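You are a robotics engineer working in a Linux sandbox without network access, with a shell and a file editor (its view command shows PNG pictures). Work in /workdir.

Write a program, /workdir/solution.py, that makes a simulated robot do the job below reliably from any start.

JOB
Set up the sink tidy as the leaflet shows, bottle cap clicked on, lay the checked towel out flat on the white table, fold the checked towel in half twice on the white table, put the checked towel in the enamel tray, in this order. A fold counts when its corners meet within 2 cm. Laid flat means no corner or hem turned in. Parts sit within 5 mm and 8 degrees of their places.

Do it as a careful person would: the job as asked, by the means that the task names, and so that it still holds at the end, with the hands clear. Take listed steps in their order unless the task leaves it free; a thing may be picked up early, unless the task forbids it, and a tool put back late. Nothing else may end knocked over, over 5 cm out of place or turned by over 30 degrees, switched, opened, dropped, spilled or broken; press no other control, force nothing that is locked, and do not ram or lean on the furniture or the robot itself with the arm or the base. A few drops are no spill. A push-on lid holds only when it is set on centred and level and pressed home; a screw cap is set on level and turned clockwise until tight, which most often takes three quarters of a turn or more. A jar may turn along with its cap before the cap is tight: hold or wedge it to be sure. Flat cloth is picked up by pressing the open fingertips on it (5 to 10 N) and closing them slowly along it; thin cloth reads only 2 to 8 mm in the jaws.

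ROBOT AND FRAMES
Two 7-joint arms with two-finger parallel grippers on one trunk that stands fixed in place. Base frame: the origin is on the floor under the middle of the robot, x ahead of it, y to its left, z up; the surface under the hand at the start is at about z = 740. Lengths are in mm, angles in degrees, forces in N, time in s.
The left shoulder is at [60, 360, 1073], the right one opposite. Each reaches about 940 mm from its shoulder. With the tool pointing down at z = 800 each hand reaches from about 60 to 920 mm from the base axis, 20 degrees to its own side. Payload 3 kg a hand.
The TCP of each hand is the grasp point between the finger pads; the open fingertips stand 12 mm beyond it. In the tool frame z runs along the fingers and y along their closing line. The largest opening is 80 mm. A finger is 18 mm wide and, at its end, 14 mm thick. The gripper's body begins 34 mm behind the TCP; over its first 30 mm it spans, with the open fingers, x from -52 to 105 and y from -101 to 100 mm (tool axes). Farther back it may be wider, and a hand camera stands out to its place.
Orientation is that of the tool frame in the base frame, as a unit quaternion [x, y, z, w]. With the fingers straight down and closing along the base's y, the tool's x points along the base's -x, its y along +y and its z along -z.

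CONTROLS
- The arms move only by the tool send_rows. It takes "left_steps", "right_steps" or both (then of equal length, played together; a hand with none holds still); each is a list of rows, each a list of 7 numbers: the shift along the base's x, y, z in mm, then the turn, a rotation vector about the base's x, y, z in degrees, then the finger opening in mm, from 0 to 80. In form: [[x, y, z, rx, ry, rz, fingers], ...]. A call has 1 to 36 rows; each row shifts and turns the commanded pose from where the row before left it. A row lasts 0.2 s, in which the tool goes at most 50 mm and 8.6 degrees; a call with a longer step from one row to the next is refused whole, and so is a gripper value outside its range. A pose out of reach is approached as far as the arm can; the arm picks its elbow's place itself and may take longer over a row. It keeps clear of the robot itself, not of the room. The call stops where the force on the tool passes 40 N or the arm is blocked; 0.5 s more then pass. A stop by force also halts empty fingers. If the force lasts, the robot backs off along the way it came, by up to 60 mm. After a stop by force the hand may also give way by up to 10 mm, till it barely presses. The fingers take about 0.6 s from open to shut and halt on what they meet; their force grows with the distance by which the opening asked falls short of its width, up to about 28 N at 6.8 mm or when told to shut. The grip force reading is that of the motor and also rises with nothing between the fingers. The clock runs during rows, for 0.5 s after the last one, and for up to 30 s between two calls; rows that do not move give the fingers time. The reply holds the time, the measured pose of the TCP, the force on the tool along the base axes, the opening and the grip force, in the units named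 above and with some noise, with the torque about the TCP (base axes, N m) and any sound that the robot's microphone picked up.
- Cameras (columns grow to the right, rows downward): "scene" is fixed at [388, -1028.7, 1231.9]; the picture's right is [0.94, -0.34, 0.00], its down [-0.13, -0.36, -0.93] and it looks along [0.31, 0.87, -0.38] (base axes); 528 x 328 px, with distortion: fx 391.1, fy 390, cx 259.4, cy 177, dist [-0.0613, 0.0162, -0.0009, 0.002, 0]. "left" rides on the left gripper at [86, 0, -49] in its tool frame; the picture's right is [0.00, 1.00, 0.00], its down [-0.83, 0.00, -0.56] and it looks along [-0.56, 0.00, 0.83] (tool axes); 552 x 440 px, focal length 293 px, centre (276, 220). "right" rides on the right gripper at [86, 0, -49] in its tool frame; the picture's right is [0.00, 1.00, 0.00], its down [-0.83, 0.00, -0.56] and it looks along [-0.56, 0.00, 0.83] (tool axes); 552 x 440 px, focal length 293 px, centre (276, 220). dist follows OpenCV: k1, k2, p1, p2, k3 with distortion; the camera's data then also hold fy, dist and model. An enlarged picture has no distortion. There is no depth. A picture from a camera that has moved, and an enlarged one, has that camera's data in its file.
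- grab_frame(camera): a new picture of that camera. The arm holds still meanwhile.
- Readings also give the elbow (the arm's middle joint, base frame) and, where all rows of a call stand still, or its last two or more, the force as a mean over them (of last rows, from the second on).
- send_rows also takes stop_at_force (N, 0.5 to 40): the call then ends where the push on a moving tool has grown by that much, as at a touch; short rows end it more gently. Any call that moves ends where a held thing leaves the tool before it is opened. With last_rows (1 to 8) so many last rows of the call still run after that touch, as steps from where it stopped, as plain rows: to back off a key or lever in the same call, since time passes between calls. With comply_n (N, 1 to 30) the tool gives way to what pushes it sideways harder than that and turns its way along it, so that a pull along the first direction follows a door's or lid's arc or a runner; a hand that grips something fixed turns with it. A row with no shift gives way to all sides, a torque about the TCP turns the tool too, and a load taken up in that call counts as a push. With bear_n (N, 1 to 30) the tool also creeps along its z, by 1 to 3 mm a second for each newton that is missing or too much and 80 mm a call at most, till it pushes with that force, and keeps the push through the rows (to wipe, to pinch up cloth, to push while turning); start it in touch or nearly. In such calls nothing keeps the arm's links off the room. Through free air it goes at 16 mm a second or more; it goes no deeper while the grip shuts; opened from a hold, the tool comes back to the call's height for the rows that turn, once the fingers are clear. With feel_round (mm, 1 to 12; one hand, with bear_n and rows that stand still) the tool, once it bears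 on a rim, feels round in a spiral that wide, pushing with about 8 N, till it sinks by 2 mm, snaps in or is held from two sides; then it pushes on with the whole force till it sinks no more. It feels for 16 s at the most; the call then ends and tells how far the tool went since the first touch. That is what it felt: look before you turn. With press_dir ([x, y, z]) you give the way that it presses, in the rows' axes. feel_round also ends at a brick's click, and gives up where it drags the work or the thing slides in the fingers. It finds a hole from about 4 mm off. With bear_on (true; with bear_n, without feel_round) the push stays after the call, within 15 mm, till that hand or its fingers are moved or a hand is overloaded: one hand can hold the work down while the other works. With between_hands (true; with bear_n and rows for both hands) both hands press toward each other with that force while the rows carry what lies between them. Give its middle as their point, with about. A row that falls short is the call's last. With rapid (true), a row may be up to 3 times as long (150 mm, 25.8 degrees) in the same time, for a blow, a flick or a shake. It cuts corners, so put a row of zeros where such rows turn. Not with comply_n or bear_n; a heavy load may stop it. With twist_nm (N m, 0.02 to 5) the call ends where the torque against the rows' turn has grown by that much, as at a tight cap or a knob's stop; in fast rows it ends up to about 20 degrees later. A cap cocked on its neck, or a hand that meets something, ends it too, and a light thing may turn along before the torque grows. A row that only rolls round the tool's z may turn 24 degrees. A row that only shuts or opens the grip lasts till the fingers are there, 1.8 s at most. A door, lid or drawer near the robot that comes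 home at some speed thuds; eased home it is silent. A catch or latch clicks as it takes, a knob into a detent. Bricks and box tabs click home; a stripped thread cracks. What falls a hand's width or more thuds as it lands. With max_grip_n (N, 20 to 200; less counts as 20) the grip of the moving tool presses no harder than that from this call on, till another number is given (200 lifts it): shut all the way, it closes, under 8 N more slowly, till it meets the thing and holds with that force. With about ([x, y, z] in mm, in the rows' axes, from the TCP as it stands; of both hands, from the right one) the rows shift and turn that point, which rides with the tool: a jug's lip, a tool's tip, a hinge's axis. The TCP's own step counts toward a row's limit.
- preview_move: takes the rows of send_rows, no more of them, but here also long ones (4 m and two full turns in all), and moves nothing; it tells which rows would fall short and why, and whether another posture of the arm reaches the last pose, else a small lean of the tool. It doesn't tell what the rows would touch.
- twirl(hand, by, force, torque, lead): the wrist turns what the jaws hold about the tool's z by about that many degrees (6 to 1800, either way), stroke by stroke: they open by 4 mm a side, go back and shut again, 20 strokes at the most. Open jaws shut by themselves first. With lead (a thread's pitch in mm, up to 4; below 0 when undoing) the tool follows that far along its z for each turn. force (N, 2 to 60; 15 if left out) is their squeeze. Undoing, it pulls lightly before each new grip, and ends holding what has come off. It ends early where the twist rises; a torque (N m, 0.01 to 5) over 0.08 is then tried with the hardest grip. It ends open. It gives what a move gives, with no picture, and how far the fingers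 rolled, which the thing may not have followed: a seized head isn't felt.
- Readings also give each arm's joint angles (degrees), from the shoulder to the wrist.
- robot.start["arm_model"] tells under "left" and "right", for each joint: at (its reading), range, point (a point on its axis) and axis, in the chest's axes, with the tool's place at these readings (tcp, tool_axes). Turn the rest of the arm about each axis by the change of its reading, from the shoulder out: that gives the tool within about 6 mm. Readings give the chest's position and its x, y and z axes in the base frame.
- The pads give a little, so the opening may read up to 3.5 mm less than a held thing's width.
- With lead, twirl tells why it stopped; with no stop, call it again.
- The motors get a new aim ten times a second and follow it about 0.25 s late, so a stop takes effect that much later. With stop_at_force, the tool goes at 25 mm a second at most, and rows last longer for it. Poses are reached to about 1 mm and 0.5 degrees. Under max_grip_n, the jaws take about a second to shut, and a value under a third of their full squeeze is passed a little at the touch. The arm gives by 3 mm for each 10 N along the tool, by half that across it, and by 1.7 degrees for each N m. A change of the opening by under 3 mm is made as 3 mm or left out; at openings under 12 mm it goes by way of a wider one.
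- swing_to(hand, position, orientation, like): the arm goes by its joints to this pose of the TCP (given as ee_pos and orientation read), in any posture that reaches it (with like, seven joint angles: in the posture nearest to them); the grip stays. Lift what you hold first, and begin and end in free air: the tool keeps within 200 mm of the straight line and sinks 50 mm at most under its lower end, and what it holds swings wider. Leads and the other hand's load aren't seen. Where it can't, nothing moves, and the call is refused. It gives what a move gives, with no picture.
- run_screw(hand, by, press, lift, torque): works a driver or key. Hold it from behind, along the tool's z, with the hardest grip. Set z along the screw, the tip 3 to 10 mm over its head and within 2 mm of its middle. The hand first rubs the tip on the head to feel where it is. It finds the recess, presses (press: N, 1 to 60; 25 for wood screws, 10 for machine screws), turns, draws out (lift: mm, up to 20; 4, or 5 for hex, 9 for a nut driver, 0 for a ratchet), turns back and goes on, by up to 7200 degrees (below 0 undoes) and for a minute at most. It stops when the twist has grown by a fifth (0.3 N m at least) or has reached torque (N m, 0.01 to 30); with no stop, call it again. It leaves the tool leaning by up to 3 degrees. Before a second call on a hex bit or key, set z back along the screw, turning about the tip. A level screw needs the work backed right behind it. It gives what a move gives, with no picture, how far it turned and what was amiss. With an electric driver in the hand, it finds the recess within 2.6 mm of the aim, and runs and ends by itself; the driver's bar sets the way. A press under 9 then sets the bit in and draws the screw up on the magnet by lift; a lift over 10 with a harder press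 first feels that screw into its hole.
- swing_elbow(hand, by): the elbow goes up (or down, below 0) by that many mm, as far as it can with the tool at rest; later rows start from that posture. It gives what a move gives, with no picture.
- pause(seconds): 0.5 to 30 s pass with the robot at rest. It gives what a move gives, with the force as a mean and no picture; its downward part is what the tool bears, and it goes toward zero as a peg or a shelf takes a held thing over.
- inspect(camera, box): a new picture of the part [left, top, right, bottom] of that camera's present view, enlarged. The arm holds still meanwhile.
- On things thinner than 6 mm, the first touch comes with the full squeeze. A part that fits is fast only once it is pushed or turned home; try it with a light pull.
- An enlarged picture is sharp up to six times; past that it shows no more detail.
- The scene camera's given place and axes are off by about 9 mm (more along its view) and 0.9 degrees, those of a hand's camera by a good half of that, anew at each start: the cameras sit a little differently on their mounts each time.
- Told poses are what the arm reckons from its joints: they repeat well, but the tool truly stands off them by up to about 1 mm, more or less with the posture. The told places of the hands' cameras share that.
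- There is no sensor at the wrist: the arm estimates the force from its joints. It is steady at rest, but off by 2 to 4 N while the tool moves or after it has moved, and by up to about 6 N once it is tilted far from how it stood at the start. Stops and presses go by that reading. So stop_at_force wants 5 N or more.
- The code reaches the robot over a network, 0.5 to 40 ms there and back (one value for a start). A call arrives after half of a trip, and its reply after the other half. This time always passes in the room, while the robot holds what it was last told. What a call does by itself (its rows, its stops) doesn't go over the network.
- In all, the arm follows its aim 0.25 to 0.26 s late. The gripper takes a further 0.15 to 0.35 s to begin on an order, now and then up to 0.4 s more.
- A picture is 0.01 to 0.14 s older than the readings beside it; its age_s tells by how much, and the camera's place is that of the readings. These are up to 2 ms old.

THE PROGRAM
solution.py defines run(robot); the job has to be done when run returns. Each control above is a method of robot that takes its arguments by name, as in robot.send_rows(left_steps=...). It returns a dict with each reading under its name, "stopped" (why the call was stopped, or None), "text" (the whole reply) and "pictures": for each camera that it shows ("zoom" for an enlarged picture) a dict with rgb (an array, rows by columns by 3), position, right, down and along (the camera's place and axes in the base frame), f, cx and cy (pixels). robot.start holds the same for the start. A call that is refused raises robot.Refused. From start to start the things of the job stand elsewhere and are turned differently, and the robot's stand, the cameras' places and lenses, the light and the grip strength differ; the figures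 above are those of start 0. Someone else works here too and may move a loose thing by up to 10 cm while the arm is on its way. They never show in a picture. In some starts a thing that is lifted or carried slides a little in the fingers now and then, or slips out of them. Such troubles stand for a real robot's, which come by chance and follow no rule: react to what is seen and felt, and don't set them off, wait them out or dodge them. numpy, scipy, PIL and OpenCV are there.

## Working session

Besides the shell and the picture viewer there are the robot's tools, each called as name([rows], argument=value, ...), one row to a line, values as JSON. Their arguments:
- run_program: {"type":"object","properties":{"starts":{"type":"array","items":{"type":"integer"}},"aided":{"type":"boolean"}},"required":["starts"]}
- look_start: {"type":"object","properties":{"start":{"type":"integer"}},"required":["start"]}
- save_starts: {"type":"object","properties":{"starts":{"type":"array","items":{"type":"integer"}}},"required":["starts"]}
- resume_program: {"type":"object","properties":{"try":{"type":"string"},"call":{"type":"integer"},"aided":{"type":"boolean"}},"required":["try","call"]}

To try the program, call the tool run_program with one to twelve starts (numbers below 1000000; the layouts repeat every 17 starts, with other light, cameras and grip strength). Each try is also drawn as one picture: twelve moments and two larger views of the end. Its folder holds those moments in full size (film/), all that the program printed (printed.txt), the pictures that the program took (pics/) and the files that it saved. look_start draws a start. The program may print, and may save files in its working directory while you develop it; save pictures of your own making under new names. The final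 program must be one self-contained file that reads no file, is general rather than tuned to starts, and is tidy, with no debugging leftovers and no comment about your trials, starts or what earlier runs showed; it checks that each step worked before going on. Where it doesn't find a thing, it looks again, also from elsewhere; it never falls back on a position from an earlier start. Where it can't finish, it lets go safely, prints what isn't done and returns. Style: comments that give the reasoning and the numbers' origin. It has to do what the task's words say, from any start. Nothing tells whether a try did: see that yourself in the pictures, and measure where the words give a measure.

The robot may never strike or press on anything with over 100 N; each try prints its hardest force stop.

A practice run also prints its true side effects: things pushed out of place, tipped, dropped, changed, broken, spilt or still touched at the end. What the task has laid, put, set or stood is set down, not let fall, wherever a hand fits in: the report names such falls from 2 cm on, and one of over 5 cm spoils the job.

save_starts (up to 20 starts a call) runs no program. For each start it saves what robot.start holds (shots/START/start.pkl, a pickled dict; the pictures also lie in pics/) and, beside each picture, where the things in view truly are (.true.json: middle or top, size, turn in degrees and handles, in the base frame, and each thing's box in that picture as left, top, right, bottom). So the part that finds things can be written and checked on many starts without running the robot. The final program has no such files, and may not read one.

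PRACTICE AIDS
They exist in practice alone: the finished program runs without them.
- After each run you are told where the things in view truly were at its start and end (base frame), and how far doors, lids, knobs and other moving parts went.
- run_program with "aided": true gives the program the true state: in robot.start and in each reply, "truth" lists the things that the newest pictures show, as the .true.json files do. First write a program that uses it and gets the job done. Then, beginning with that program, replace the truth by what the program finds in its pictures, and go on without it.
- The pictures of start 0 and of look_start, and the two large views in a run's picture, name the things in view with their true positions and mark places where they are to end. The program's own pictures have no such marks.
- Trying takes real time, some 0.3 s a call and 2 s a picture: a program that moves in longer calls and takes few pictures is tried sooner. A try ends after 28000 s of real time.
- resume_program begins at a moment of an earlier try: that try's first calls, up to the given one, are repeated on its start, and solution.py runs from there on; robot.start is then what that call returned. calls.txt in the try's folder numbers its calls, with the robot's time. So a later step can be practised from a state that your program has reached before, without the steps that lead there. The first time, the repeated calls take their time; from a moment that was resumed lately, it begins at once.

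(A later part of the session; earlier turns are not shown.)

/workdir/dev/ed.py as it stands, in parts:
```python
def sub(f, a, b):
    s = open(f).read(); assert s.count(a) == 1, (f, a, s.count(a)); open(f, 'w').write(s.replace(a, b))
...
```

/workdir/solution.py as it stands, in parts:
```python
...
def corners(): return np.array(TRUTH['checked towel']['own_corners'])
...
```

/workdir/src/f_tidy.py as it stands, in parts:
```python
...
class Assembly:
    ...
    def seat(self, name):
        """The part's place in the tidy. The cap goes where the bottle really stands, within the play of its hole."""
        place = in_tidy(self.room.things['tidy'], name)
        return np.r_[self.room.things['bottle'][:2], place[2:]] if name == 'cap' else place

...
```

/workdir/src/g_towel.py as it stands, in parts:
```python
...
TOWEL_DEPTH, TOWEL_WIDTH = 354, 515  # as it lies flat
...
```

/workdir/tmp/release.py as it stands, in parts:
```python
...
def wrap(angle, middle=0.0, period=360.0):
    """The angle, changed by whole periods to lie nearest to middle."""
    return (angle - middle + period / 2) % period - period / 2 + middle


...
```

```bash
cd /workdir && cat src/g_towel.py
```

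```text
# ---- The towel ----

SIDES = (('left', 1), ('right', -1))
TOWEL_DEPTH, TOWEL_WIDTH = 354, 515  # as it lies flat
IN_TRAY = 7.5  # folded twice and on the tray's 4 mm floor, it lies as high as so many layers


class Slip(GiveUp):
    """The cloth was not caught, or left the fingers."""


def pair(middle, z, half, turn, step):
    """A leg that puts the hands on either side of a point, with their cameras outward."""
    out = half * heading(turn)
    return {'left': leaned('left', pose(middle + out, z, turn - 180)),
            'right': leaned('right', pose(middle - out, z, turn)), 'step': step}


def stacked(layers):
    """The height of the TCP at which the fingertips first touch so many layers of the cloth."""
    return TABLE + 12.6 + 1.1 * layers


class Towel:
    """The work on the towel. It is spread with its long sides along the table's front edge, about a line y."""

    def __init__(self, room):
        self.room, self.rig = room, room.rig
        self.near = room.front + 30  # x of its near hem when it lies flat
        self.hem = max(room.front + 45, 380)  # after the first fold; nearer than 380 the arms meet
        self.line = self.clear_line()
        self.cloth = None
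        self.stripes = None  # where the pattern begins at the corner that comes to lie on top
        self.tray_home = room.things['tray'].copy()

    def clear_line(self):
        """The rightmost line at which the hands, at the towel's right end, stay clear of the tidy and the leaflet."""
        for line in range(80, 400, 10):
            poses = [leaned('right', pose((x, line - 245), 765, 90)) for x in self.near + np.linspace(30, 335, 13)]
            poses += [pose((self.hem + 84, line - 255), 762, 90, -15), pose((self.hem + 84, line - 215), 770, 0)]
            if clearance(poses, hand_points(60), self.room.others('tray')).min() > 20:
                break
        return line

    def overview(self, middle, size=(TOWEL_DEPTH, TOWEL_WIDTH), layers=1):
        """Looks at the towel from above, and again at a wider field if a part of it was out of the picture."""
        self.rig.grip.update(left=80.0, right=80.0)
        low, high = middle - np.divide(size, 2), middle + np.divide(size, 2)
        for _ in range(3):
            goal = overlook('left', grid(*zip(low, high), [TABLE]), -180)
            self.room.travel({'right': self.room.park['right'], 'left': goal})
            self.cloth = Cloth(self.room.look('left'), 1 + 1.4 * layers)
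            report(self)  #D
            if not self.cloth.area:
                low, high = low - 60, high + 60
            elif self.cloth.whole:
                break
            else:
                low, high = self.cloth.outline.min(axis=0) - 35, self.cloth.outline.max(axis=0) + 35
        if not self.cloth.area:
            raise GiveUp('the towel is not to be seen')
        return self.cloth

    def hover(self, spots, opening, **waiting):
        """Brings hands over their spots; a hand without one is parked, or waits where it is told."""
        self.rig.grip.update({hand: float(opening) for hand in spots})
        goals = {hand: leaned(hand, at_height(at, 880)) for hand, at in spots.items()}
        self.room.travel({**self.room.park, **waiting, **goals})
        if any(np.abs(self.rig.aim[h] - g).max() > 12 for h, g in goals.items()): log('   HOVER missed')  #D

    def bear(self, spots, force, layers=1):
        """Lowers the fingertips onto the cloth and presses. The arm gives 1 mm for each 3.3 N and stands within 1 mm
        of where it is told, so the force reading, which is no better, only decides on the last 2 mm."""
        rig = self.rig
        above = lambda z, step: {**{hand: at_height(at, z) for hand, at in spots.items()}, 'step': step}
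        rig.move(above(815, 45), above(785, 15), above(stacked(layers) + 12, 8))
        zero = {hand: rig.force(hand)[2] for hand in spots}
        first = stacked(layers) - force / 3.3 + 0.6
        if rig.move(above(stacked(layers) + 2, 5), above(first, 2)):
            rig.move(above(first + 1, 2))
        felt = [[round(float(rig.force(h)[2] - zero[h]), 1) for h in spots]]  #D
        for _ in range(3):
            weak = [hand for hand in spots if rig.force(hand)[2] - zero[hand] < 0.75 * force]
            if weak:
                rig.shift(weak, (0, 0, -1.1))
                felt.append([round(float(rig.force(h)[2] - zero[h]), 1) for h in spots])  #D
        log('   bear', force, felt, [round(float(rig.aim[h][2]), 1) for h in spots])  #D

    def rise(self, hands, first=(0, 0, 0)):
        """Leaves the cloth, slowly at first so that it does not come along."""
        rig = self.rig
        rig.move(rig.shifted(hands, first, 8), rig.shifted(hands, np.add(first, (0, 0, 30)), 15),
                 rig.shifted(hands, np.add(first, (0, 0, 130))))

    def holds(self, hands):
        return all(0.9 < self.rig.width(hand) < 24 for hand in hands)  # thin cloth reads 2 mm at least

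    def carry(self, *legs):
        """Goes to the end of the way even after a stop, for cloth that is let go halfway may slide off the table.
        Tells whether the hands still hold it."""
        hands = [hand for hand in HANDS if hand in legs[0]]
        for _ in range(4):
            if not self.rig.move(*legs):
                break
            nearest = np.argmin([np.linalg.norm((leg[hands[0]] - self.rig.aim[hands[0]])[:3]) for leg in legs])
            legs = legs[nearest + 1:] or legs[-1:]
        return self.holds(hands)

    def pinch(self, spots, opening, force):
        """Both hands pinch up an edge. One that comes up empty tries again a little farther in."""
        rig = self.rig
        self.hover(spots, opening)
        for attempt in range(3):
            self.bear(spots, force + 2 * attempt)
            rig.jaws(list(spots), 0, max_grip_n=20)
            rig.shift(list(spots), (0, 0, 20), 10, max_grip_n=200)
            log('   held', [rig.width(h) for h in HANDS])  #D
            spots = {hand: at + np.r_[5 * unit(self.cloth.middle - at[:2]), 0, 0, 0, 0]
                     for hand, at in spots.items() if not self.holds([hand])}
            if not spots:
                return
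            rig.jaws(list(spots), opening)
        raise Slip('the towel could not be pinched up')

    def drag(self, strokes, force=4.5):
        """Shut fingertips press on the cloth and slide it; strokes gives each hand's start, way and best yaw."""
        starts, ends = {}, {}
        for hand, (start, way, yaw) in strokes.items():
            def merit(turn):
                poses = np.array([leaned(hand, pose(xy, stacked(0), yaw + turn)) for xy in (start, start + way)])
                clear = clearance(poses, hand_points(0), self.room.things).min()
                return min(clear, 15) - abs(turn) / 30 - 99 * sum(not in_reach(hand, at) for at in poses)

            yaw += max(range(-90, 91, 15), key=merit)
            poses = [leaned(hand, pose(xy, stacked(0), yaw)) for xy in (start, start + way)]
            lean = max(poses, key=lambda at: np.abs(at[4:]).sum())  # a lean that changed would change the push
            starts[hand], ends[hand] = (np.r_[at[:4], lean[4:]] for at in poses)
        self.hover(starts, 0)
        self.bear(starts, force)
        self.rig.move({**{hand: at_height(ends[hand], self.rig.aim[hand][2]) for hand in starts}, 'step': 12})
        self.rise(list(starts))

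    def corner_spots(self, back=26):
        """Pinches on the short sides, so far back from the far corners, that close along those sides."""
        spots = {}
        for hand, side in SIDES:
            corner = self.cloth.corner(1, side)
            along = self.cloth.side_from(corner, -self.cloth.ahead)
            yaw = wrap(bearing(along) + side * 90, -side * 90)
            spots[hand] = pose(self.cloth.spot_along(corner + back * along, -heading(yaw), 40), stacked(0), yaw)
        return spots

    def draw_near(self):
        """Pulls the towel along its pleats until upright fingers reach its far corners, clear of the things."""
        cloth, spots = self.cloth, self.corner_spots()

        def fits(way):
            moved = {hand: at - np.r_[way * cloth.ahead, 0, 0, 0, 0] for hand, at in spots.items()}
            return (all(in_reach(hand, at + np.r_[6, np.zeros(5)]) for hand, at in moved.items())
                    and clearance(list(moved.values()), hand_points(40), self.room.things).min() > 12)

        way = next((way for way in range(0, 200, 10) if fits(way)), 200)
        if not way:
            return
        way += 10
        hem = (cloth.corner(-1, 1) + cloth.corner(-1, -1)) / 2
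        spot = hem + max(60, self.near + way - hem[0]) * cloth.ahead
        at = lambda xy, z, step: {'right': leaned('right', pose(xy, z, cloth.turn)), 'step': step}
        self.hover({'right': at(spot, 760, 0)['right']}, 70)
        self.rig.move(at(spot, 810, 45), at(spot, 761, 13))
        self.rig.jaws(['right'], 0, max_grip_n=20)
        self.rig.move(at(spot - way * cloth.ahead, 766, 15))
        self.rig.jaws(['right'], 60, max_grip_n=200)
        self.rise(['right'])
        self.overview(cloth.middle - way * cloth.ahead, cloth.size + 50)

    def draw_out(self):
        """Pulls the far left corner sideways out of the pleats, so that a pinch there takes one layer only."""
        cloth = self.cloth
        corner = cloth.corner(1, 1)
        if np.linalg.norm(corner - cloth.corner(1, -1)) < 280:
            way = 95 * heading(max(cloth.turn, 0) + 98)
            self.drag({'left': (corner - 12 * cloth.ahead - 6 * cloth.left, way, cloth.turn - 90)}, 5)
            self.overview(cloth.middle + way / 2, cloth.size + [50, 140])

    def spread(self, back):
        """Lifts the towel near its far corners, pulls it taut, and draws it up over the table's front edge."""
        rig = self.rig
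        spots = self.corner_spots(back)
        self.pinch(spots, 40, 7)
        half = max(170, np.linalg.norm(spots['left'][:2] - spots['right'][:2]) / 2 - 10)
        both = lambda x, z, step: pair(np.array([x, self.line]), z, half, 90, step)
        rig.move(rig.shifted(HANDS, (-20, 0, 50), 20), both(560, 1120, 30))
        half = max(210, half - 10)
        rig.move(both(560, 1120, 12), stop_at_force=10)
        pulls = []
        while half < 244 and not (pulls and pulls[-1] > min(pulls) + 2.2):
            half = min(half + 6, 244)
            rig.move(both(560, 1120, 6))
            pulls.append((rig.force('right')[1] - rig.force('left')[1]) / 2)
        log('   stretch', half, np.round(pulls, 1).tolist())  #D
        half -= 3
        edge, end = self.room.front - 10, self.near + TOWEL_DEPTH - back + 5
        # The far hem hangs from the fingers; they come down backward, so that it trails and is not turned under.
        # Should a corner slip, the towel is laid down all the same, and the look at it calls for another round.
        self.carry(both(edge, 1110, 25), both(edge, 1030, 20), both(end - 100, 809 + back, 22),
                   both(end + back - 21, 782 + back, 15), both(end - 20, 769, 8))
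        rig.jaws(HANDS, 70, max_grip_n=20)
        self.rise(HANDS)
        self.overview(np.array([self.near + 190, self.line]), (390, 540))

    def smooth(self):
        """Slides the towel toward the robot until its near hem hangs over the edge, and back. What is turned under
        clings to the table and rolls out behind."""
        cloth = self.cloth
        way = min(cloth.corner(-1, side)[0] for _, side in SIDES) - self.room.front + 55
        self.drag({hand: (cloth.spot_along(cloth.corner(-1, side) + 85 * cloth.ahead, side * cloth.left, 20, 16),
                          -way * cloth.ahead + 5 * side * cloth.left, -side * 90) for hand, side in SIDES})
        cloth = self.overview(cloth.middle - [way - 30, 0], (330, 540))
        far = self.near + TOWEL_DEPTH
        self.drag({hand: (cloth.corner(1, side) - 13 * cloth.ahead - 14 * side * cloth.left,
                          np.array([far - cloth.corner(1, side)[0], 8 * side]), 0) for hand, side in SIDES})
        self.overview(np.array([self.near + TOWEL_DEPTH / 2, cloth.middle[1]]))

    def lies_flat(self):
        """A corner or hem that is turned in shortens a side by 30 mm or more; a wrinkle hides some of the 96 checks."""
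        cloth = self.cloth
        corners = np.array([cloth.corner(*signs) for signs in ((-1, -1), (1, -1), (1, 1), (-1, 1))])
        sides = np.linalg.norm(corners - np.roll(corners, -1, axis=0), axis=1)
        log('   flat?', sides.round().tolist(), cloth.checks, cloth.area)  #D
        return (np.abs(sides + 4 - [TOWEL_DEPTH, TOWEL_WIDTH] * 2).max() < 9 and cloth.checks >= 92
                and cloth.area > 0.95 * TOWEL_DEPTH * TOWEL_WIDTH)

    def lay_flat(self):
        back = 26
        for _ in range(6):
            try:
                self.draw_near()
                self.draw_out()
                self.spread(back)
            except Slip:
                self.start_anew()
                continue
            for _ in range(2 if self.cloth.area > 0.7 * TOWEL_DEPTH * TOWEL_WIDTH else 0):
                self.smooth()
                if self.lies_flat():
                    return
            # If so little is missing, a corner may be tucked under. It hangs free only if the pinch is well behind it.
            back = 70 if back == 26 and self.cloth.area > 0.93 * TOWEL_DEPTH * TOWEL_WIDTH else 26
        raise GiveUp('the towel does not lie flat')

    def start_anew(self, layers=1):
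        self.room.withdraw()
        self.overview(self.cloth.middle, self.cloth.size + 120, layers)

    def fold_first(self):
        """Lifted by the middles of its short sides, the towel hangs in two equal halves. It is wiped over the table's
        front edge, which presses them together, and laid down with the fold on the far side."""
        cloth, rig = self.cloth, self.rig
        self.stripes = cloth.stripes_from(1, 1)
        ends = {hand: (cloth.corner(1, side) + cloth.corner(-1, side)) / 2 for hand, side in SIDES}
        across = unit(ends['left'] - ends['right'])
        ends = {hand: cloth.spot_along(ends[hand], side * across, 50) for hand, side in SIDES}
        middle, turn = (ends['left'] + ends['right']) / 2, bearing(across)
        half = np.linalg.norm(ends['left'] - middle)
        self.pinch({hand: pair(middle, stacked(0), half, turn, 0)[hand] for hand in HANDS}, 50, 9)
        both = lambda x, z, step: pair(np.array([x, self.line]), z, half, 90, step)
        front = self.room.front
        if not self.carry(pair(middle, 830, half, turn, 15), pair(middle, 950, half, turn, 20)):
            raise Slip('the towel left the fingers')
        self.carry(both(front - 20, 950, 20))
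        self.carry(both(front - 20, 880, 15), both(front + 85, 850, 15), both(self.hem + 115, 790, 15),
                   both(self.hem + 155, 768, 8), both(self.hem + 155, 763, 4))
        rig.jaws(HANDS, 24)
        self.rise(HANDS, (18, 0, 4))
        self.overview(np.array([self.hem + 88, self.line]), (200, 530), 2)

    def is_folded(self, times):
        """Gathered ends stand up and widen the outline by 10 to 20 mm; corners that miss each other add to that."""
        over = self.cloth.size - [TOWEL_DEPTH / 2, TOWEL_WIDTH / times]
        log('   size', times, over.round())  #D
        return -22 < over.min() and over.max() < 32

    def strip(self):
        """Of the folded towel: the middle of its right end, the directions away and to the left, and its length."""
        cloth = self.cloth
        hems = [cloth.corner(-1, side) for side in (-1, 1)]
        left = unit(hems[1] - hems[0])
        ahead = np.array([left[1], -left[0]])
        ends = [hem + 84 * ahead for hem in hems]
        ends = [end + cloth.edge(end, side * left) * side * left for end, side in zip(ends, (-1, 1))]
        return ends[0], ahead, left, (ends[1] - ends[0]) @ left

    def fold_second(self):
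        """The left hand carries the strip's left end over to the right one. The inner finger pins both layers while
        the outer one gathers them. How much that takes in varies, so the strip is first drawn taut: what its right
        end then lags behind the hand is slack that the pinch has missed."""
        rig, room = self.rig, self.room
        start, ahead, left, length = self.strip()
        log('   strip', start, round(bearing(ahead), 1), length)  #D
        flap, draw, lane = 50, 36, -8

        def at(s, z, step, aside=lane):
            return {'left': leaned('left', pose(start + s * left + aside * ahead, z, bearing(ahead))), 'step': step}

        def right_end():
            cloth = Cloth(room.look('right'), 4)
            end = [cloth.edge(start + 15 * left + a * ahead, -left) for a in (-50, -25, 0, 25, 50)]
            hem = [cloth.edge(start + s * left - 88 * ahead, -ahead) for s in (55, 65, 75)]
            return np.array([np.mean(end), np.mean(hem)])

        spot = {'left': at(length - flap / 2 + 4, stacked(0), 0)['left'] - np.r_[np.zeros(5), 2]}
        watch = viewpoint('right', np.r_[start + 30 * left, TABLE], 330, bearing(left), (0, 12, -12), room.things)
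        self.hover(spot, flap + 8, right=watch)
        before = right_end()
        self.bear(spot, 10)
        rig.jaws_one_sided('left', 0, -left, 6)
        w = [rig.width('left')]  #D
        caught, first = rig.width('left'), length - flap + draw
        if not self.carry(at(length - flap + 4, 766, 7), at(first, 766, 8)):
            raise Slip('the end of the towel could not be pinched up')
        # A pinch that stays thick is a loose roll, which opens to its full length. A thin one is crimped and stays
        # shorter, and one that has collapsed in the jaws lies between the two.
        crimp = -11 if rig.width('left') > 11 else -2 if caught > 11 else 2
        moved, aside = before - right_end()
        w.append(rig.width('left'))  #D
        room.travel({'right': room.park['right']})
        last = moved + flap - (draw - moved) + 1 - crimp
        # The fold rolls along under a hand that is this high; lower, it drags the strip, higher, it leaves slack.
        top = 140
        way = [(first - 4, 0.3 * top, 15), (first - 0.2 * top, 0.7 * top, 20), (first - 0.6 * top, top, 24),
               (last + 150, top, 24), (last + 20, 32, 20), (last, 16, 10)]
        self.carry(*[at(s, 752 + up, step, lane + (aside - 4) * (first - s) / (first - last)) for s, up, step in way])
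        w.append(rig.width('left'))  #D
        rig.jaws_one_sided('left', 30, left, 10)
        rig.shift(['left'], (0, 0, 130), 30)
        rel(self, f"{w} slack {draw - moved:.0f} aside {aside:.0f} opened"); print('w', w[-1], end=' ')  #D
        start = start + moved * left + aside * ahead
        self.stroke(start, ahead, left)
        self.overview(start + 128 * left, (230, 320), 4)

    def stroke(self, start, ahead, left):
        """The gathered end may be left lying backward. While the left hand pins the fold, the right one brushes it
        over with fingers just above the cloth, and then wipes toward the corners."""
        rig = self.rig

        def over(s, aside, z, step):  # tipped outward, the hands can come within 138 mm of each other
            return {'right': pose(start + s * left + aside * ahead, z, bearing(left), -15 * np.clip(s / 100, 0, 1)),
                    'step': step}

        pin = {'left': pose(start + 232 * left, stacked(0), bearing(left) - 180, -15)}
        self.hover({**pin, 'right': over(20, 0, 0, 0)['right']}, 70)
        self.bear(pin, 10, 4)
        for first, last, z in ((0, 0, 760), (20, 35, 760), (-20, -35, 760), (5, -35, 757.5)):
            rig.move(over(100, first, 795, 30), over(100, first, 766, 15), over(100, first, z, 5),
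                     over(0, last, z, 10), over(-8, last, 800, 15))
        self.rise(HANDS)

    def pinch_top(self, spot, opening, layers):
        """The lightest press that gathers anything takes the top layer alone. Gives the height at which it bore."""
        rig = self.rig
        self.hover({'left': spot}, opening)
        for force in (2.5, 4.5, 6.5):
            rig.jaws(['left'], opening)
            self.bear({'left': spot}, force, layers + 0.5)
            borne = rig.aim['left'][2]
            rig.jaws(['left'], 0, max_grip_n=20)
            log('   top', rig.width('left'))  #D
            if self.holds(['left']):
                break
            rig.shift(['left'], (0, 0, 30), 10)
        return borne

    def top_miss(self):
        """How far the top layer's corner ends short of the others, which its pattern shows, and how far it stands out
        toward the robot. That makes the packet deeper than its 172 mm there, as the first fold rolls along."""
        cloth = self.cloth
        lanes = cloth.corner(-1, -1) + np.outer(np.arange(25, 65, 5), cloth.left)
        deeper = [cloth.edge(lane, -cloth.ahead) + cloth.edge(lane + 172 * cloth.ahead, cloth.ahead) for lane in lanes]
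        return wrap(cloth.stripes_from(-1, -1) - self.stripes + 1, 19, cloth.REPEAT), 0.6 * max(np.median(deeper), 0)

    def even_out(self, layers):
        """The top layer runs round the outside of the last fold, so it is the one that shifts. It is then pinched up
        near its corner and drawn into place. Fingers that open while they still press iron the pinch out again."""
        rig, opening, inset = self.rig, 56, 14
        for worst in (12, 15, 17):
            cloth = self.cloth
            lag, skew = self.top_miss()
            log('   lag', round(lag, 1), round(skew, 1))  #D
            if np.hypot(lag, skew) < worst:
                return
            spot = cloth.corner(-1, -1) + 50 * cloth.ahead + (lag + inset) * cloth.left
            goal = spot + skew * cloth.ahead - (lag - 3) * cloth.left
            at = lambda xy, z: {'left': leaned('left', pose(xy, z, cloth.turn - 90)), 'step': 4}
            z = self.pinch_top(at(spot, stacked(layers))['left'], opening, layers)
            if 0.9 < rig.width('left') < 9:
                self.carry(at(spot, z + 8), at(goal, z + 8), at(goal, z - 1.5))
            else:  # a thicker pinch has more layers, and leaves a crease that would take them along again
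                inset += 35
            rig.open_slowly('left', opening)
            self.rise(['left'])
            self.overview(cloth.middle, (230, 320), layers)

    def slide_tray(self, *places):
        """The left hand takes the tray by the middle of its leading long rim and draws it through the places, that
        rim a little raised so that it cannot catch in the gap between the tables."""
        rig, room = self.rig, self.room

        def grip(place, z, step):
            return {'left': leaned('left', pose(place[:2] + 116 * heading(place[3] + side), z, place[3] + turn)),
                    'step': step}

        def seen():
            if room.confirm('tray', [room.look('left')]):
                return True
            room.find('tray', room.things['tray'][:2])
            return False

        for _ in range(4):
            tray = room.things['tray']
            tray[3] = wrap(tray[3], places[-1][3], 180)
            side = 0 if (places[-1] - tray)[:2] @ heading(tray[3]) > 0 else 180
            halfway = (tray + places[-1]) / 2
            turn = wrap(halfway[3] + 90, middle_yaw('left', halfway), 180) - halfway[3]
            self.hover({'left': grip(tray, 767, 0)['left']}, 24)
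            if not seen():
                continue
            tray = room.things['tray']
            if not rig.move(grip(tray, 800, 45), grip(tray, 767, 17)):
                rig.jaws(['left'], 0, max_grip_n=200)
                log('   rim', rig.width('left'))  #D
                way = [grip(place, 772, 22) for place in places]
                if self.holds(['left']) and not rig.move(grip(tray, 772, 5), *way):
                    rig.move(grip(places[-1], 767, 5))
                    room.things['tray'] = places[-1].copy()
                rig.jaws(['left'], 24)
            rig.shift(['left'], (0, 0, 130))
            seen()
            tray_truth(self)  #D
            miss = room.things['tray'] - places[-1]
            if np.linalg.norm(miss[:2]) < 10 and abs(wrap(miss[3], 0, 180)) < 5:
                return
            places = places[-1:]
        raise GiveUp('the tray cannot be slid')

    def make_room(self):
        """The tray is slid aside if it stands where the flat towel is to lie."""
        tray = self.room.things['tray']
        right = to_base(tray, grid([-116, 116], [-158, 158], [0]))[:, 1].min()
        if right < self.line + 290:
            self.slide_tray(tray + np.r_[0, self.line + 295 - right, 0, 0, 0, 0])

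    def load(self):
        """Lifted high, the layers would fan apart. So the tray is brought alongside, and the towel is taken by its
        last fold and drawn in low over the rim."""
        rig = self.rig
        ahead, left = self.cloth.ahead, self.cloth.left

        def fold():
            near = self.cloth.middle + TOWEL_WIDTH / 4 * left
            return near + self.cloth.edge(near, left) * left

        turn = wrap(bearing(ahead), self.tray_home[3], 180)
        self.slide_tray(*[np.r_[fold() + (gap + 158) * left, TABLE, turn, 0, 0] for gap in (90, 55)])
        tray = self.room.things['tray']
        at = lambda xy, z, step: {'left': leaned('left', pose(xy, z, bearing(ahead))), 'step': step}
        # The less is gathered, the less the layers shift; more is taken only if the fold does not stay in the jaws.
        for inner in (16, 18, 21, 25, 30):
            hold, opening = fold() - inner * left, inner + 14
            spot = {'left': at(hold + opening / 2 * left, stacked(0), 0)['left'] - np.r_[np.zeros(5), 2]}
            self.hover(spot, opening)
            self.bear(spot, 8, 2)
            rig.jaws_one_sided('left', 0, -left, 6)
            log('   tube', inner, rig.width('left'))  #D
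            if self.carry(at(hold + 5 * left, 790, 10)):
                break
            self.start_anew(4)
        else:
            raise GiveUp('the folded towel cannot be picked up')
        end = tray[:2] + (TOWEL_WIDTH / 4 - inner + 10) * left
        self.carry(at(hold + 25 * left, 806, 10), at(end - 60 * left, 806, 16), at(end, 776, 10))
        log('   dragged', rig.width('left'))  #D
        rig.jaws(['left'], 30)
        self.rise(['left'], (*(12 * left), 4))
        self.overview(tray[:2], (270, 360), IN_TRAY)

    def fold_twice(self):
        """Each round goes on from what the last look has shown."""
        for _ in range(6):
            try:
                if self.is_folded(1):
                    self.fold_second()
                    if self.is_folded(2):
                        return self.even_out(4)
                elif self.lies_flat():
                    self.fold_first()
                else:
                    self.lay_flat()
            except Slip:
                self.start_anew()
        raise GiveUp('the folds did not come out')

    def put_in_tray(self):
        self.load()
        self.even_out(IN_TRAY)
        self.slide_tray(self.tray_home)
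        tray = self.room.things['tray']
        outline = self.overview(tray[:2], (330, 400), IN_TRAY).outline
        log('   in tray', np.abs(to_own(tray, np.c_[outline, np.zeros(len(outline))])).max(axis=0)[:2].round())  #D
        if distance_to('tray', tray, np.c_[outline, np.full(len(outline), TABLE + 10)]).max() > 8:
            raise GiveUp('the towel is not all in the tray')
```

```bash
cd /workdir && sed -n 112,150p src/c3_find.py && sed -n 40,130p src/f_tidy.py && cat dev/ed.py dev/release.py
```

```text
        white, free = sample(view.colour('white'), pixels), sample(view.free, pixels) > 0.99
        both = free[4:] & free[:-4]
        steps, shown = steps + ((white[4:] - white[:-4]) * both).sum(axis=1), shown + both.sum(axis=1)
    steps = ndimage.gaussian_filter1d(steps / shown, 1)
    log('    edge', across[2 + steps.argmax()], round(float(steps.max()), 2))  #D
    return across[2 + steps.argmax()] if steps.max() > 0.08 else None


def label_yaw(place, views, others):
    """The yaw of the bottle, whose label covers 130 degrees about its own -y, and the votes by which that beats any
    yaw more than 7 degrees off. The lead is next to nothing unless an end of the label was seen."""
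    angles = np.arange(0, 360, 2)
    normals = np.c_[heading(angles).T, np.zeros(len(angles))]
    votes = np.zeros(len(angles))
    for view in views:
        for height in (41, 55, 69):
            points = place[:3] + 26.5 * normals + [0, 0, height]
            toward = view.eye - points
            distance = np.linalg.norm(toward, axis=1)
            facing = np.maximum((toward * normals).sum(axis=1) / distance - 0.15, 0) * 200 / distance
            green = sample(view.colour('green'), view.project(points)[None])[0]
            votes += (0.5 - green) * facing * view.shows(points, {name: (at, 2) for name, at in others.items()})
    scores = ndimage.uniform_filter1d(votes, 65, mode='wrap') * 65
    best = scores.argmax()
    beside = np.abs(wrap(angles - angles[best])) > 7
    log('   label', wrap(angles[best] + 90), round(scores[best] - scores[beside].max(), 2), W['bottle'][3] if 'bottle' in W else '')  #D
    return angles[best] + 90.0, scores[best] - scores[beside].max()


def facing(name, place, views):
    """Half a turn leaves the sponge's outline as it is, so only its colours tell which side is the green one."""
    twins = [place, place * [1, 1, 1, 1, -1, -1] + [0, 0, 0, 180, 0, 0]] if name == 'sponge' else [place]
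    return max(twins, key=lambda twin: likeness(name, twin[None], views)[0])


def loose(name):
    """The components of an upright thing's place that its outline tells."""
    return (0, 1, 3) if name in BLOCKS else (0, 1)

        flat = name == 'sponge'
        turns = [side + off for side in (0, 180) for off in range(-20, 21, 10)] if flat else range(0, 360, 10)
        grips = np.array([(along, turn, pitch, roll) for along in ((0, -22, 22) if flat else (0,)) for turn in turns
                          for pitch in (0, 12, -12, 22, 32) for roll in (range(-18, 19, 9) if flat else (0,))], float)
        along, turn, pitch, roll = grips.T
        askew = np.abs(wrap(turn, 0, 180)) * flat
        here = self.merits(name, self.room.things[name], grips, OPENINGS[name][0]) - askew / 5 - np.abs(roll) / 4
        there = self.merits(name, self.seat(name), grips, OPENINGS[name][1]) - 99 * (askew + np.abs(roll))
        leeway = {'sponge': 20, 'bottle': 0}.get(name, 180)
        alike = (along[:, None] == along) & (pitch[:, None] == pitch) & (np.abs(wrap(turn[:, None] - turn)) <= leeway)
        merit = np.minimum.outer(here, there) + 0.2 * np.maximum.outer(here, there)
        merit -= np.abs(pitch) / 5 + np.abs(along) / 8  # upright and in the middle is best
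        first, last = np.unravel_index(np.where(alike, merit, -np.inf).argmax(), merit.shape)
        log('  plan', name, grips[first], grips[last], round(here[first], 1), round(there[last], 1))  #D
        if min(here[first], there[last]) < -25:
            raise GiveUp(f'there is no room to take the {name}')
        return grips[first], grips[last]

    def read_label(self):
        """Goes round the bottle until an end of its label has been seen well."""
        room, views, lead = self.room, [], 0
        for view in room.orbit('right', room.things['bottle'][:3] + [0, 0, 50], 210, 4, (-12, 0, 15, 30, 42)):
            views.append(view)
            if not room.confirm('bottle', views):
                return False
            room.things['bottle'][3], lead = label_yaw(room.things['bottle'], views, room.others('bottle'))
            if lead > 1.5:
                break
        return lead > 0.3

    def carry(self, name, load, goal):
        """Takes the held part, given as points in the tool frame, to the goal, no higher than the things on the way
        demand. Tells whether it arrived."""
        rig = self.rig
        points = np.vstack([hand_points(rig.width('right')), load])
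        things = {**self.room.others(name), 'table': TABLE_TOP + 10 * UP}
        for _ in range(3):
            start = rig.aim['right']
            count = 3 + int(max(np.linalg.norm((goal - start)[:2]) / 28, np.abs(goal - start)[3:].sum() / 8))
            way = np.linspace(at_height(start, min(start[2], goal[2])), at_height(goal, min(start[2], goal[2])), count)
            for at in way:
                while at[2] < 1100 and clearance(at, points, things)[0] < 9:
                    at[2] += 5
            heights = ndimage.maximum_filter1d(np.maximum(way[:, 2], np.r_[start[2], np.zeros(count - 2), goal[2]]), 3)
            way[:, 2] = np.minimum(np.maximum.accumulate(heights), np.maximum.accumulate(heights[::-1])[::-1])
            stopped = rig.move(*[{'right': at, 'step': 30} for at in (*way, goal)])
            if not stopped or not self.holds() or 'force' in stopped or 'blocked' in stopped:
                break
        say(rig, 'carried', ['right'])  #D
        return not stopped and self.holds()

    def holds(self):
        return self.rig.width('right') > 8  # the squeezed sponge is the thinnest part, at 13 mm

    def take(self, pick):
        """Comes down from above and shuts the jaws; tells whether the part is in them."""
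        if self.rig.go('right', pick + 20 * UP, 25):
            return False
        self.rig.trim('right')
        if self.rig.go('right', pick, 10):
            return False
        self.rig.jaws(['right'], 0, max_grip_n=200)
        say(self.rig, 'gripped', ['right']); log('    off', (self.rig.measured('right') - pick)[:3].round(1))  #D
        return self.holds()

    def lower(self, goal):
        """Goes down to a little below the goal, or till the part touches; gives the height that is then left."""
        self.rig.go('right', goal - 3 * UP, 4, stop_at_force=8)
        log('   lowered', (self.rig.measured('right') - goal)[:3].round(1))  #D
        return self.rig.measured('right')[2] - goal[2]

    def insert(self, name, goal):
        """Lowers the part into its seat. The holes leave about 1.3 mm of play, so after a touch on the rim it is lifted
        and tried a little to each side; rubbing round on the rim would push the light tidy away."""
        rig = self.rig
        for aside in ((0, 0), *2 * circle(6)[[0, 3, 1, 4, 2, 5]]):
            aim = goal + np.r_[aside, np.zeros(4)]
            clear = goal[2] + DEPTHS[name] + 6
            rig.move({'right': at_height(rig.aim['right'], max(clear, rig.aim['right'][2])), 'step': 10},
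                     {'right': at_height(aim, clear), 'step': 10})
            rig.trim('right')
            if self.lower(aim) < 0.45 * DEPTHS[name]:
                return self.holds()
        return False

    def press_home(self):
        """Presses the cap down until it has clicked. Push fits take up to 30 N, and the robot stops itself at 40."""
        for force in (24, 32, 32):
            self.rig.shift(['right'], (0, 0, -14), 1.5, stop_at_force=force)
            say(self.rig, 'pressed', ['right'])  #D
            if 'snap' in self.rig.heard:
def sub(f, a, b):
    s = open(f).read(); assert s.count(a) == 1, (f, a, s.count(a)); open(f, 'w').write(s.replace(a, b))
def between(f, a, b, new):
    s = open(f).read(); i = s.index(a); j = s.index(b, i) if b else len(s); open(f, 'w').write(s[:i] + new + s[j:])
import glob, re
parts = []
for f in sorted(glob.glob('/workdir/src/[a-y]*.py')):
    lines = [l for l in open(f).read().split('\n') if not l.rstrip().endswith('#D')]
    parts.append('\n'.join(lines).strip('\n'))
s = '\n\n\n'.join(parts) + '\n'
s = re.sub(r'\n{4,}', '\n\n\n', s)
open('/workdir/solution.py', 'w').write(s)
```

```bash
cd /workdir && sed -n 1,38p src/f_tidy.py && sed -n 130,295p src/f_tidy.py
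```

```text
# ---- The sink tidy ----

DEPTHS = {'sponge': 26, 'cup': 26, 'brush': 62, 'bottle': 26, 'cap': 14}  # how far each goes in, or on
GRIP_HEIGHTS = {'sponge': 49, 'cup': 62, 'brush': 90, 'bottle': 112, 'cap': 16}  # near the top, to clear the others
# How far from its foot the jaws can hold a part that has fallen, the best first.
WAISTS = {'sponge': [28], 'cup': [48, 33, 18], 'brush': [66, 90, 25], 'bottle': [72, 45, 20, 111], 'cap': [9]}
# The jaws' opening to take a part, some 12 mm clear on each side, and the smaller one to let it go among the others.
OPENINGS = {'sponge': (45, 36), 'cup': (76, 64), 'brush': (56, 44), 'bottle': (48, 40), 'cap': (54, 44)}


def grip_pose(name, place, grip):
    """A grip is a shift along the part's length, the hand's yaw from the part's, and the hand's pitch and roll."""
    along, turn, pitch, roll = grip
    xy = place[:2] + along * heading(place[3])
    return pose(xy, place[2] + GRIP_HEIGHTS[name], wrap(place[3] + turn, middle_yaw('right', xy)), pitch, roll)


class Assembly:
    """The right hand sets up the sink tidy."""

    def __init__(self, room):
        self.room, self.rig = room, room.rig

    def seat(self, name):
        """The part's place in the tidy. The cap goes where the bottle really stands, within the play of its hole."""
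        place = in_tidy(self.room.things['tidy'], name)
        return np.r_[self.room.things['bottle'][:2], place[2:]] if name == 'cap' else place

    def merits(self, name, place, grips, opening):
        """Grips are good that clear the other things and are in easy reach, there and well above."""
        poses = np.array([grip_pose(name, place, grip) for grip in grips])
        clear = np.minimum(clearance(poses, hand_points(opening), self.room.others(name)), 16)
        reached = [in_reach('right', at) and in_reach('right', at + 130 * UP) for at in poses]
        twist = poses[:, 3] - middle_yaw('right', place)
        return np.where(reached, clear, -999) - np.abs(twist + 30) / 60 - np.maximum(np.abs(twist) - 145, 0) / 3

    def plan(self, name):
        """The grips on the part where it stands and at its seat. A round part may be turned on the way, and a sponge
            if 'snap' in self.rig.heard:
                return
        raise GiveUp('the cap does not click')

    def let_go(self, opening):
        self.rig.jaws(['right'], opening)
        at = self.rig.aim['right']
        self.rig.move({'right': at + 30 * UP, 'step': 15}, {'right': leaned('right', at_height(at, 945))})

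    def put(self, name):
        """One attempt to bring a standing part to its seat; tells whether it went in."""
        room, rig = self.room, self.rig
        if name == 'bottle' and not self.read_label():
            return False
        first, last = self.plan(name)
        wide, narrow = OPENINGS[name]
        rig.grip['right'] = float(wide)
        if not (room.travel({'right': grip_pose(name, room.things[name], first) + 70 * UP})
                and room.confirm(name, [room.look('right')])):
            return False
        errors(room, name)  #D
        pick = grip_pose(name, room.things[name], first)
        seat, above = self.seat(name), (DEPTHS[name] + 16) * UP
        goal = grip_pose(name, seat, last)
        load = in_tool(goal, to_base(seat, hull_of(name)))
        if self.take(pick) and self.carry(name, load, goal + above):
            tidy, others = room.things['tidy'], {**room.others('tidy'), name: seat + above}
            place, met = fit('tidy', tidy, [room.look('right')], others, loose('tidy'))
            log('   tidy', (place - tidy)[[0, 1, 3]].round(1), round(met, 2), 'true', seated(rig, name))  #D
            rig.heard = ''
            if met > 0.45 and np.linalg.norm((place - tidy)[:2]) < 6 and self.insert(name, goal):
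                if name == 'cap':
                    self.press_home()
                room.things[name] = seat + np.r_[(rig.measured('right') - goal)[:2], np.zeros(4)]
                self.let_go(narrow)
                return True
            # The seat is not as it was seen, so the part goes back while the tidy is looked at anew.
            if self.holds():
                self.carry(name, load, pick + 16 * UP)
        self.set_down(name, pick, wide)
        if not room.confirm('tidy', list(room.orbit('right', room.things['tidy'][:3] + [0, 0, 30], 240, 3))):
            room.find('tidy', room.things['tidy'][:2])
        return False

    def set_down(self, name, goal, opening):
        """Lowers what the jaws still hold before they open, and notes where the part is to be sought."""
        at = self.rig.aim['right']
        if self.holds() and self.rig.grip['right'] == 0:
            self.lower(at_height(at, min(at[2], goal[2])))
        self.room.things[name] = np.r_[at[:2], TABLE, 0, 0, 0]
        self.let_go(opening)

    def is_seated(self, name):
        """Looks from where the hand has let go. The sponge can stick with one end up, which shows only from the side.
        The bottle may have turned in the fingers, so its label is read again."""
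        room, seat = self.room, self.seat(name)
        if name == 'sponge':
            views, free = list(room.orbit('right', seat[:3] + [0, 0, 40], 210, 4)), (0, 1, 2, 3, 4)
        else:
            views, free = [room.look('right')], loose(name)
        place, met = fit(name, room.things[name], views, room.others(name), free)
        log('   SEATED', name, (place - seat)[:5].round(1).tolist(), round(met, 2), seated(self.rig, name))  #D
        # Once a part is down in its hole it cannot be farther off than the play; the brush has 5 mm in its cup.
        off = np.linalg.norm((place - seat)[:3])
        if met < 0.35 or off > {'sponge': 9, 'brush': 8}.get(name, 5) or tilt_of(place) > 7:
            return False
        return name != 'bottle' or not self.read_label() or abs(wrap(room.things[name][3] - seat[3])) < 7

    def rightings(self, name):
        """Ways to take a part however it lies, the best first: the grip, the opening, the part's points in the tool
        frame, the height and pitch at which to set it down, and the change from there to the next grip. With the jaws'
        closing line level and across the part, a change of pitch stands it up. Where there is no room or reach for
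        that, the part is only moved, to where the next grip can do it."""
        things = self.room.things
        axes, hull = axes_of(things[name]), to_base(things[name], hull_of(name))
        obstacles = {**things, 'table': TABLE_TOP - 3 * UP, 'tidy': things['tidy'] - 3 * UP}  # fingertips may come near
        ups = [axes[:, 2]]
        if name == 'sponge' and things[name][4:].any():  # too long for the jaws, it is first stood on end if flat
            ups = [up for up in np.outer((1, -1), axes[:, 0 if abs(axes[2, 1]) > 0.35 else 2]) if up[2] > -0.15]
        ways = []
        for (rank, waist), up, turn, pitch in itertools.product(enumerate(WAISTS[name]), ups, range(0, 360, 15),
                                                                range(-30, 61, 5)):
            hold = to_base(things[name], np.array([0, 0, waist]))
            if name == 'sponge':
                hold = np.r_[(hold + 14 * up)[:2], hull[:, 2].max() - 19]
            yaw = wrap(bearing(up) + turn, middle_yaw('right', hold))
            pick = pose(hold, max(hold[2], hull[:, 2].min() + 17), yaw, pitch)
            width = np.ptp(hull[:, :2] @ heading(yaw + 90))
            hand, load = hand_points(min(width + 24, 80)), in_tool(pick, hull)
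            clear = clearance(pick, hand, obstacles)[0] if width < 68 and may_tip('right', pick) else 0
            tilt = np.degrees(np.arccos(np.clip(up[2], -1, 1)))
            # The hand tips by 100 degrees at most; the cap settles on its foot from the 30 that are then left.
            for tip in {0, {0: -1, 180: 1}.get(turn, 0) * min(tilt, 100)} if clear > 3 else ():
                goal = pose((0, 0), TABLE, 0, pitch + tip)
                part_low, hand_low = (attitude(goal).apply(points)[:, 2].min() for points in (load, hand))
                fall = max(part_low - hand_low + 2, 0)
                merit = (min(clear, 10) - fall - (abs(pitch) + abs(goal[4])) / 10 + 60 * bool(tip)
                         - abs(wrap(turn, 0, 180)) / 30 - 4 * rank)
                later = pose((0, 0), 0, 180 - turn, -25 - pitch) * (tilt > 0 and not tip)
                if fall < (24 if name == 'cap' else 12) and -40 <= goal[4] <= 76:
                    ways.append((merit, pick, min(width + 24, 80), load, goal + (fall - part_low) * UP, later))
        return [way[1:] for way in sorted(ways, key=lambda way: -way[0])]

    def rescues(self, name):
        """Yields the rightings, each with free spots where the part can be set down and taken again."""
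        room, others = self.room, self.room.others(name)
        spots = plan_grid((room.front + 70, room.right + 70), (min(room.front + 400, 730), -170), 30)
        for pick, opening, load, goal, later in self.rightings(name)[:60:4]:
            goals = np.array([pose(xy, goal[2], pick[3] + turn, goal[4]) for xy in spots for turn in range(0, 360, 30)])
            merit = np.minimum(clearance(goals, load, others), 100) / 2
            for poses in (goals + later, goals):
                poses[:, 3] = [wrap(at[3], middle_yaw('right', at)) for at in poses]
                merit += 2 * np.minimum(clearance(poses, np.vstack([hand_points(opening), WRIST_POINTS]), others), 15)
                merit -= [0 if may_tip('right', at) else 999 for at in poses]
            way, turn = np.linalg.norm(goals[:, :2] - pick[:2], axis=1), np.abs(goals[:, 3] - pick[3])
            merit -= way / 20 + turn / 15
            if goal[4] == pick[4]:  # a move alone is of use only if it changes something
                merit[(way < 50) & (turn < 20)] = -np.inf
            fair = merit.max() - 20
            while merit.max() > fair:
                goal = goals[merit.argmax()]
                log('  stand', name, room.things[name].round().tolist(), pick.round().tolist(), goal.round().tolist(), round(merit.max()))  #D
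                yield pick, opening, load, goal
                merit[np.abs(goals[:, 3] - goal[3]) < 45] = -np.inf  # it is mostly the yaw that the joints object to

    def stand_free(self, name):
        """Takes a part, turns it upright, and sets it down on a free spot. Tells whether there was a way to try."""
        room, rig = self.room, self.rig
        for pick, opening, load, goal in self.rescues(name):
            if rig.reaches('right', [pick + 80 * UP, pick, pick + 60 * UP, goal + 60 * UP, goal]):
                break
        else:
            log('  no way', name, room.things[name].round().tolist())  #D
            return False
        rig.grip['right'] = float(opening)
        if room.travel({'right': pick + 80 * UP}):
            if self.take(pick):
                self.carry(name, load, goal + 16 * UP)
            self.set_down(name, goal, opening)
        return True

    def make_way(self, name):
        """A fallen part has come to lie against another one, so that one is moved off."""
        room = self.room
        hull = to_base(room.things[name], hull_of(name))
        gaps = {part: distance_to(part, room.things[part], hull).min() for part in SEATS
                if part != name and part not in room.seated}
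        for part in sorted(gaps, key=gaps.get):
            if gaps[part] < 90 and self.stand_free(part):
                room.find(part, room.things[part][:2])
                return

    def build(self):
        """Part by part, in the leaflet's order. Whatever went wrong, the next round begins by finding the part."""
        room = self.room
        for name in SEATS:
            for _ in range(12):
                if not room.things[name][4:].any():
                    if self.put(name) and self.is_seated(name):
                        break
                elif not self.stand_free(name):
                    self.make_way(name)
                room.find(name, room.things[name][:2])
            else:
                raise GiveUp(f'the {name} is not in its place')
            room.seated.append(name)
```

```bash
cd /workdir && cat > tmp/edit1.py <<'EOF'
exec(open('dev/ed.py').read())
sub('src/c3_find.py', "whose label covers 130 degrees", "whose label covers 127 degrees")
sub('src/c3_find.py', "angles = np.arange(0, 360, 2)\n    normals", "angles = np.arange(360)\n    normals")
sub('src/c3_find.py', "facing = np.maximum((toward * normals).sum(axis=1) / distance - 0.15, 0) * 200 / distance", "facing = np.maximum((toward * normals).sum(axis=1) / distance - 0.15, 0) * 100 / distance")
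sub('src/c3_find.py', "ndimage.uniform_filter1d(votes, 65, mode='wrap') * 65", "ndimage.uniform_filter1d(votes, 127, mode='wrap') * 127")
sub('src/f_tidy.py', """        The bottle may have turned in the fingers, so its label is read again.\"\"\"""", """        The bottle may have turned in the fingers, so its label is read again; that is good to 2 of the 8 degrees.\"\"\"""")
sub('src/f_tidy.py', "abs(wrap(room.things[name][3] - seat[3])) < 7", "abs(wrap(room.things[name][3] - seat[3])) < 5.5")
sub('src/g_towel.py', "self.cloth.area > 0.7 * TOWEL_DEPTH", "self.cloth.area > 0.5 * TOWEL_DEPTH")
sub('src/g_towel.py', '''        """Slides the towel toward the robot until its near hem hangs over the edge, and back. What is turned under
        clings to the table and rolls out behind."""''', '''        """Slides the towel toward the robot until its near hem hangs free over the edge, and back by its far corners.
        Each way pulls out the pleats that lie behind the fingers."""''')
EOF
python3 tmp/edit1.py && python3 dev/release.py && python3 dev/undef.py && wc -l solution.py && python3 -c "import solution" && awk 'length>120' solution.py | wc -l; cp -r src src_bak7
```

```text
undefined set()
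unused ['run', '__init__', '__init__', '__init__', '__init__', '__init__', '__init__'] []
unread attrs set()
self attrs unknown {'REPEAT', 'ORIGIN', 'SHAPE'}
long lines []
1883 solution.py
0
```

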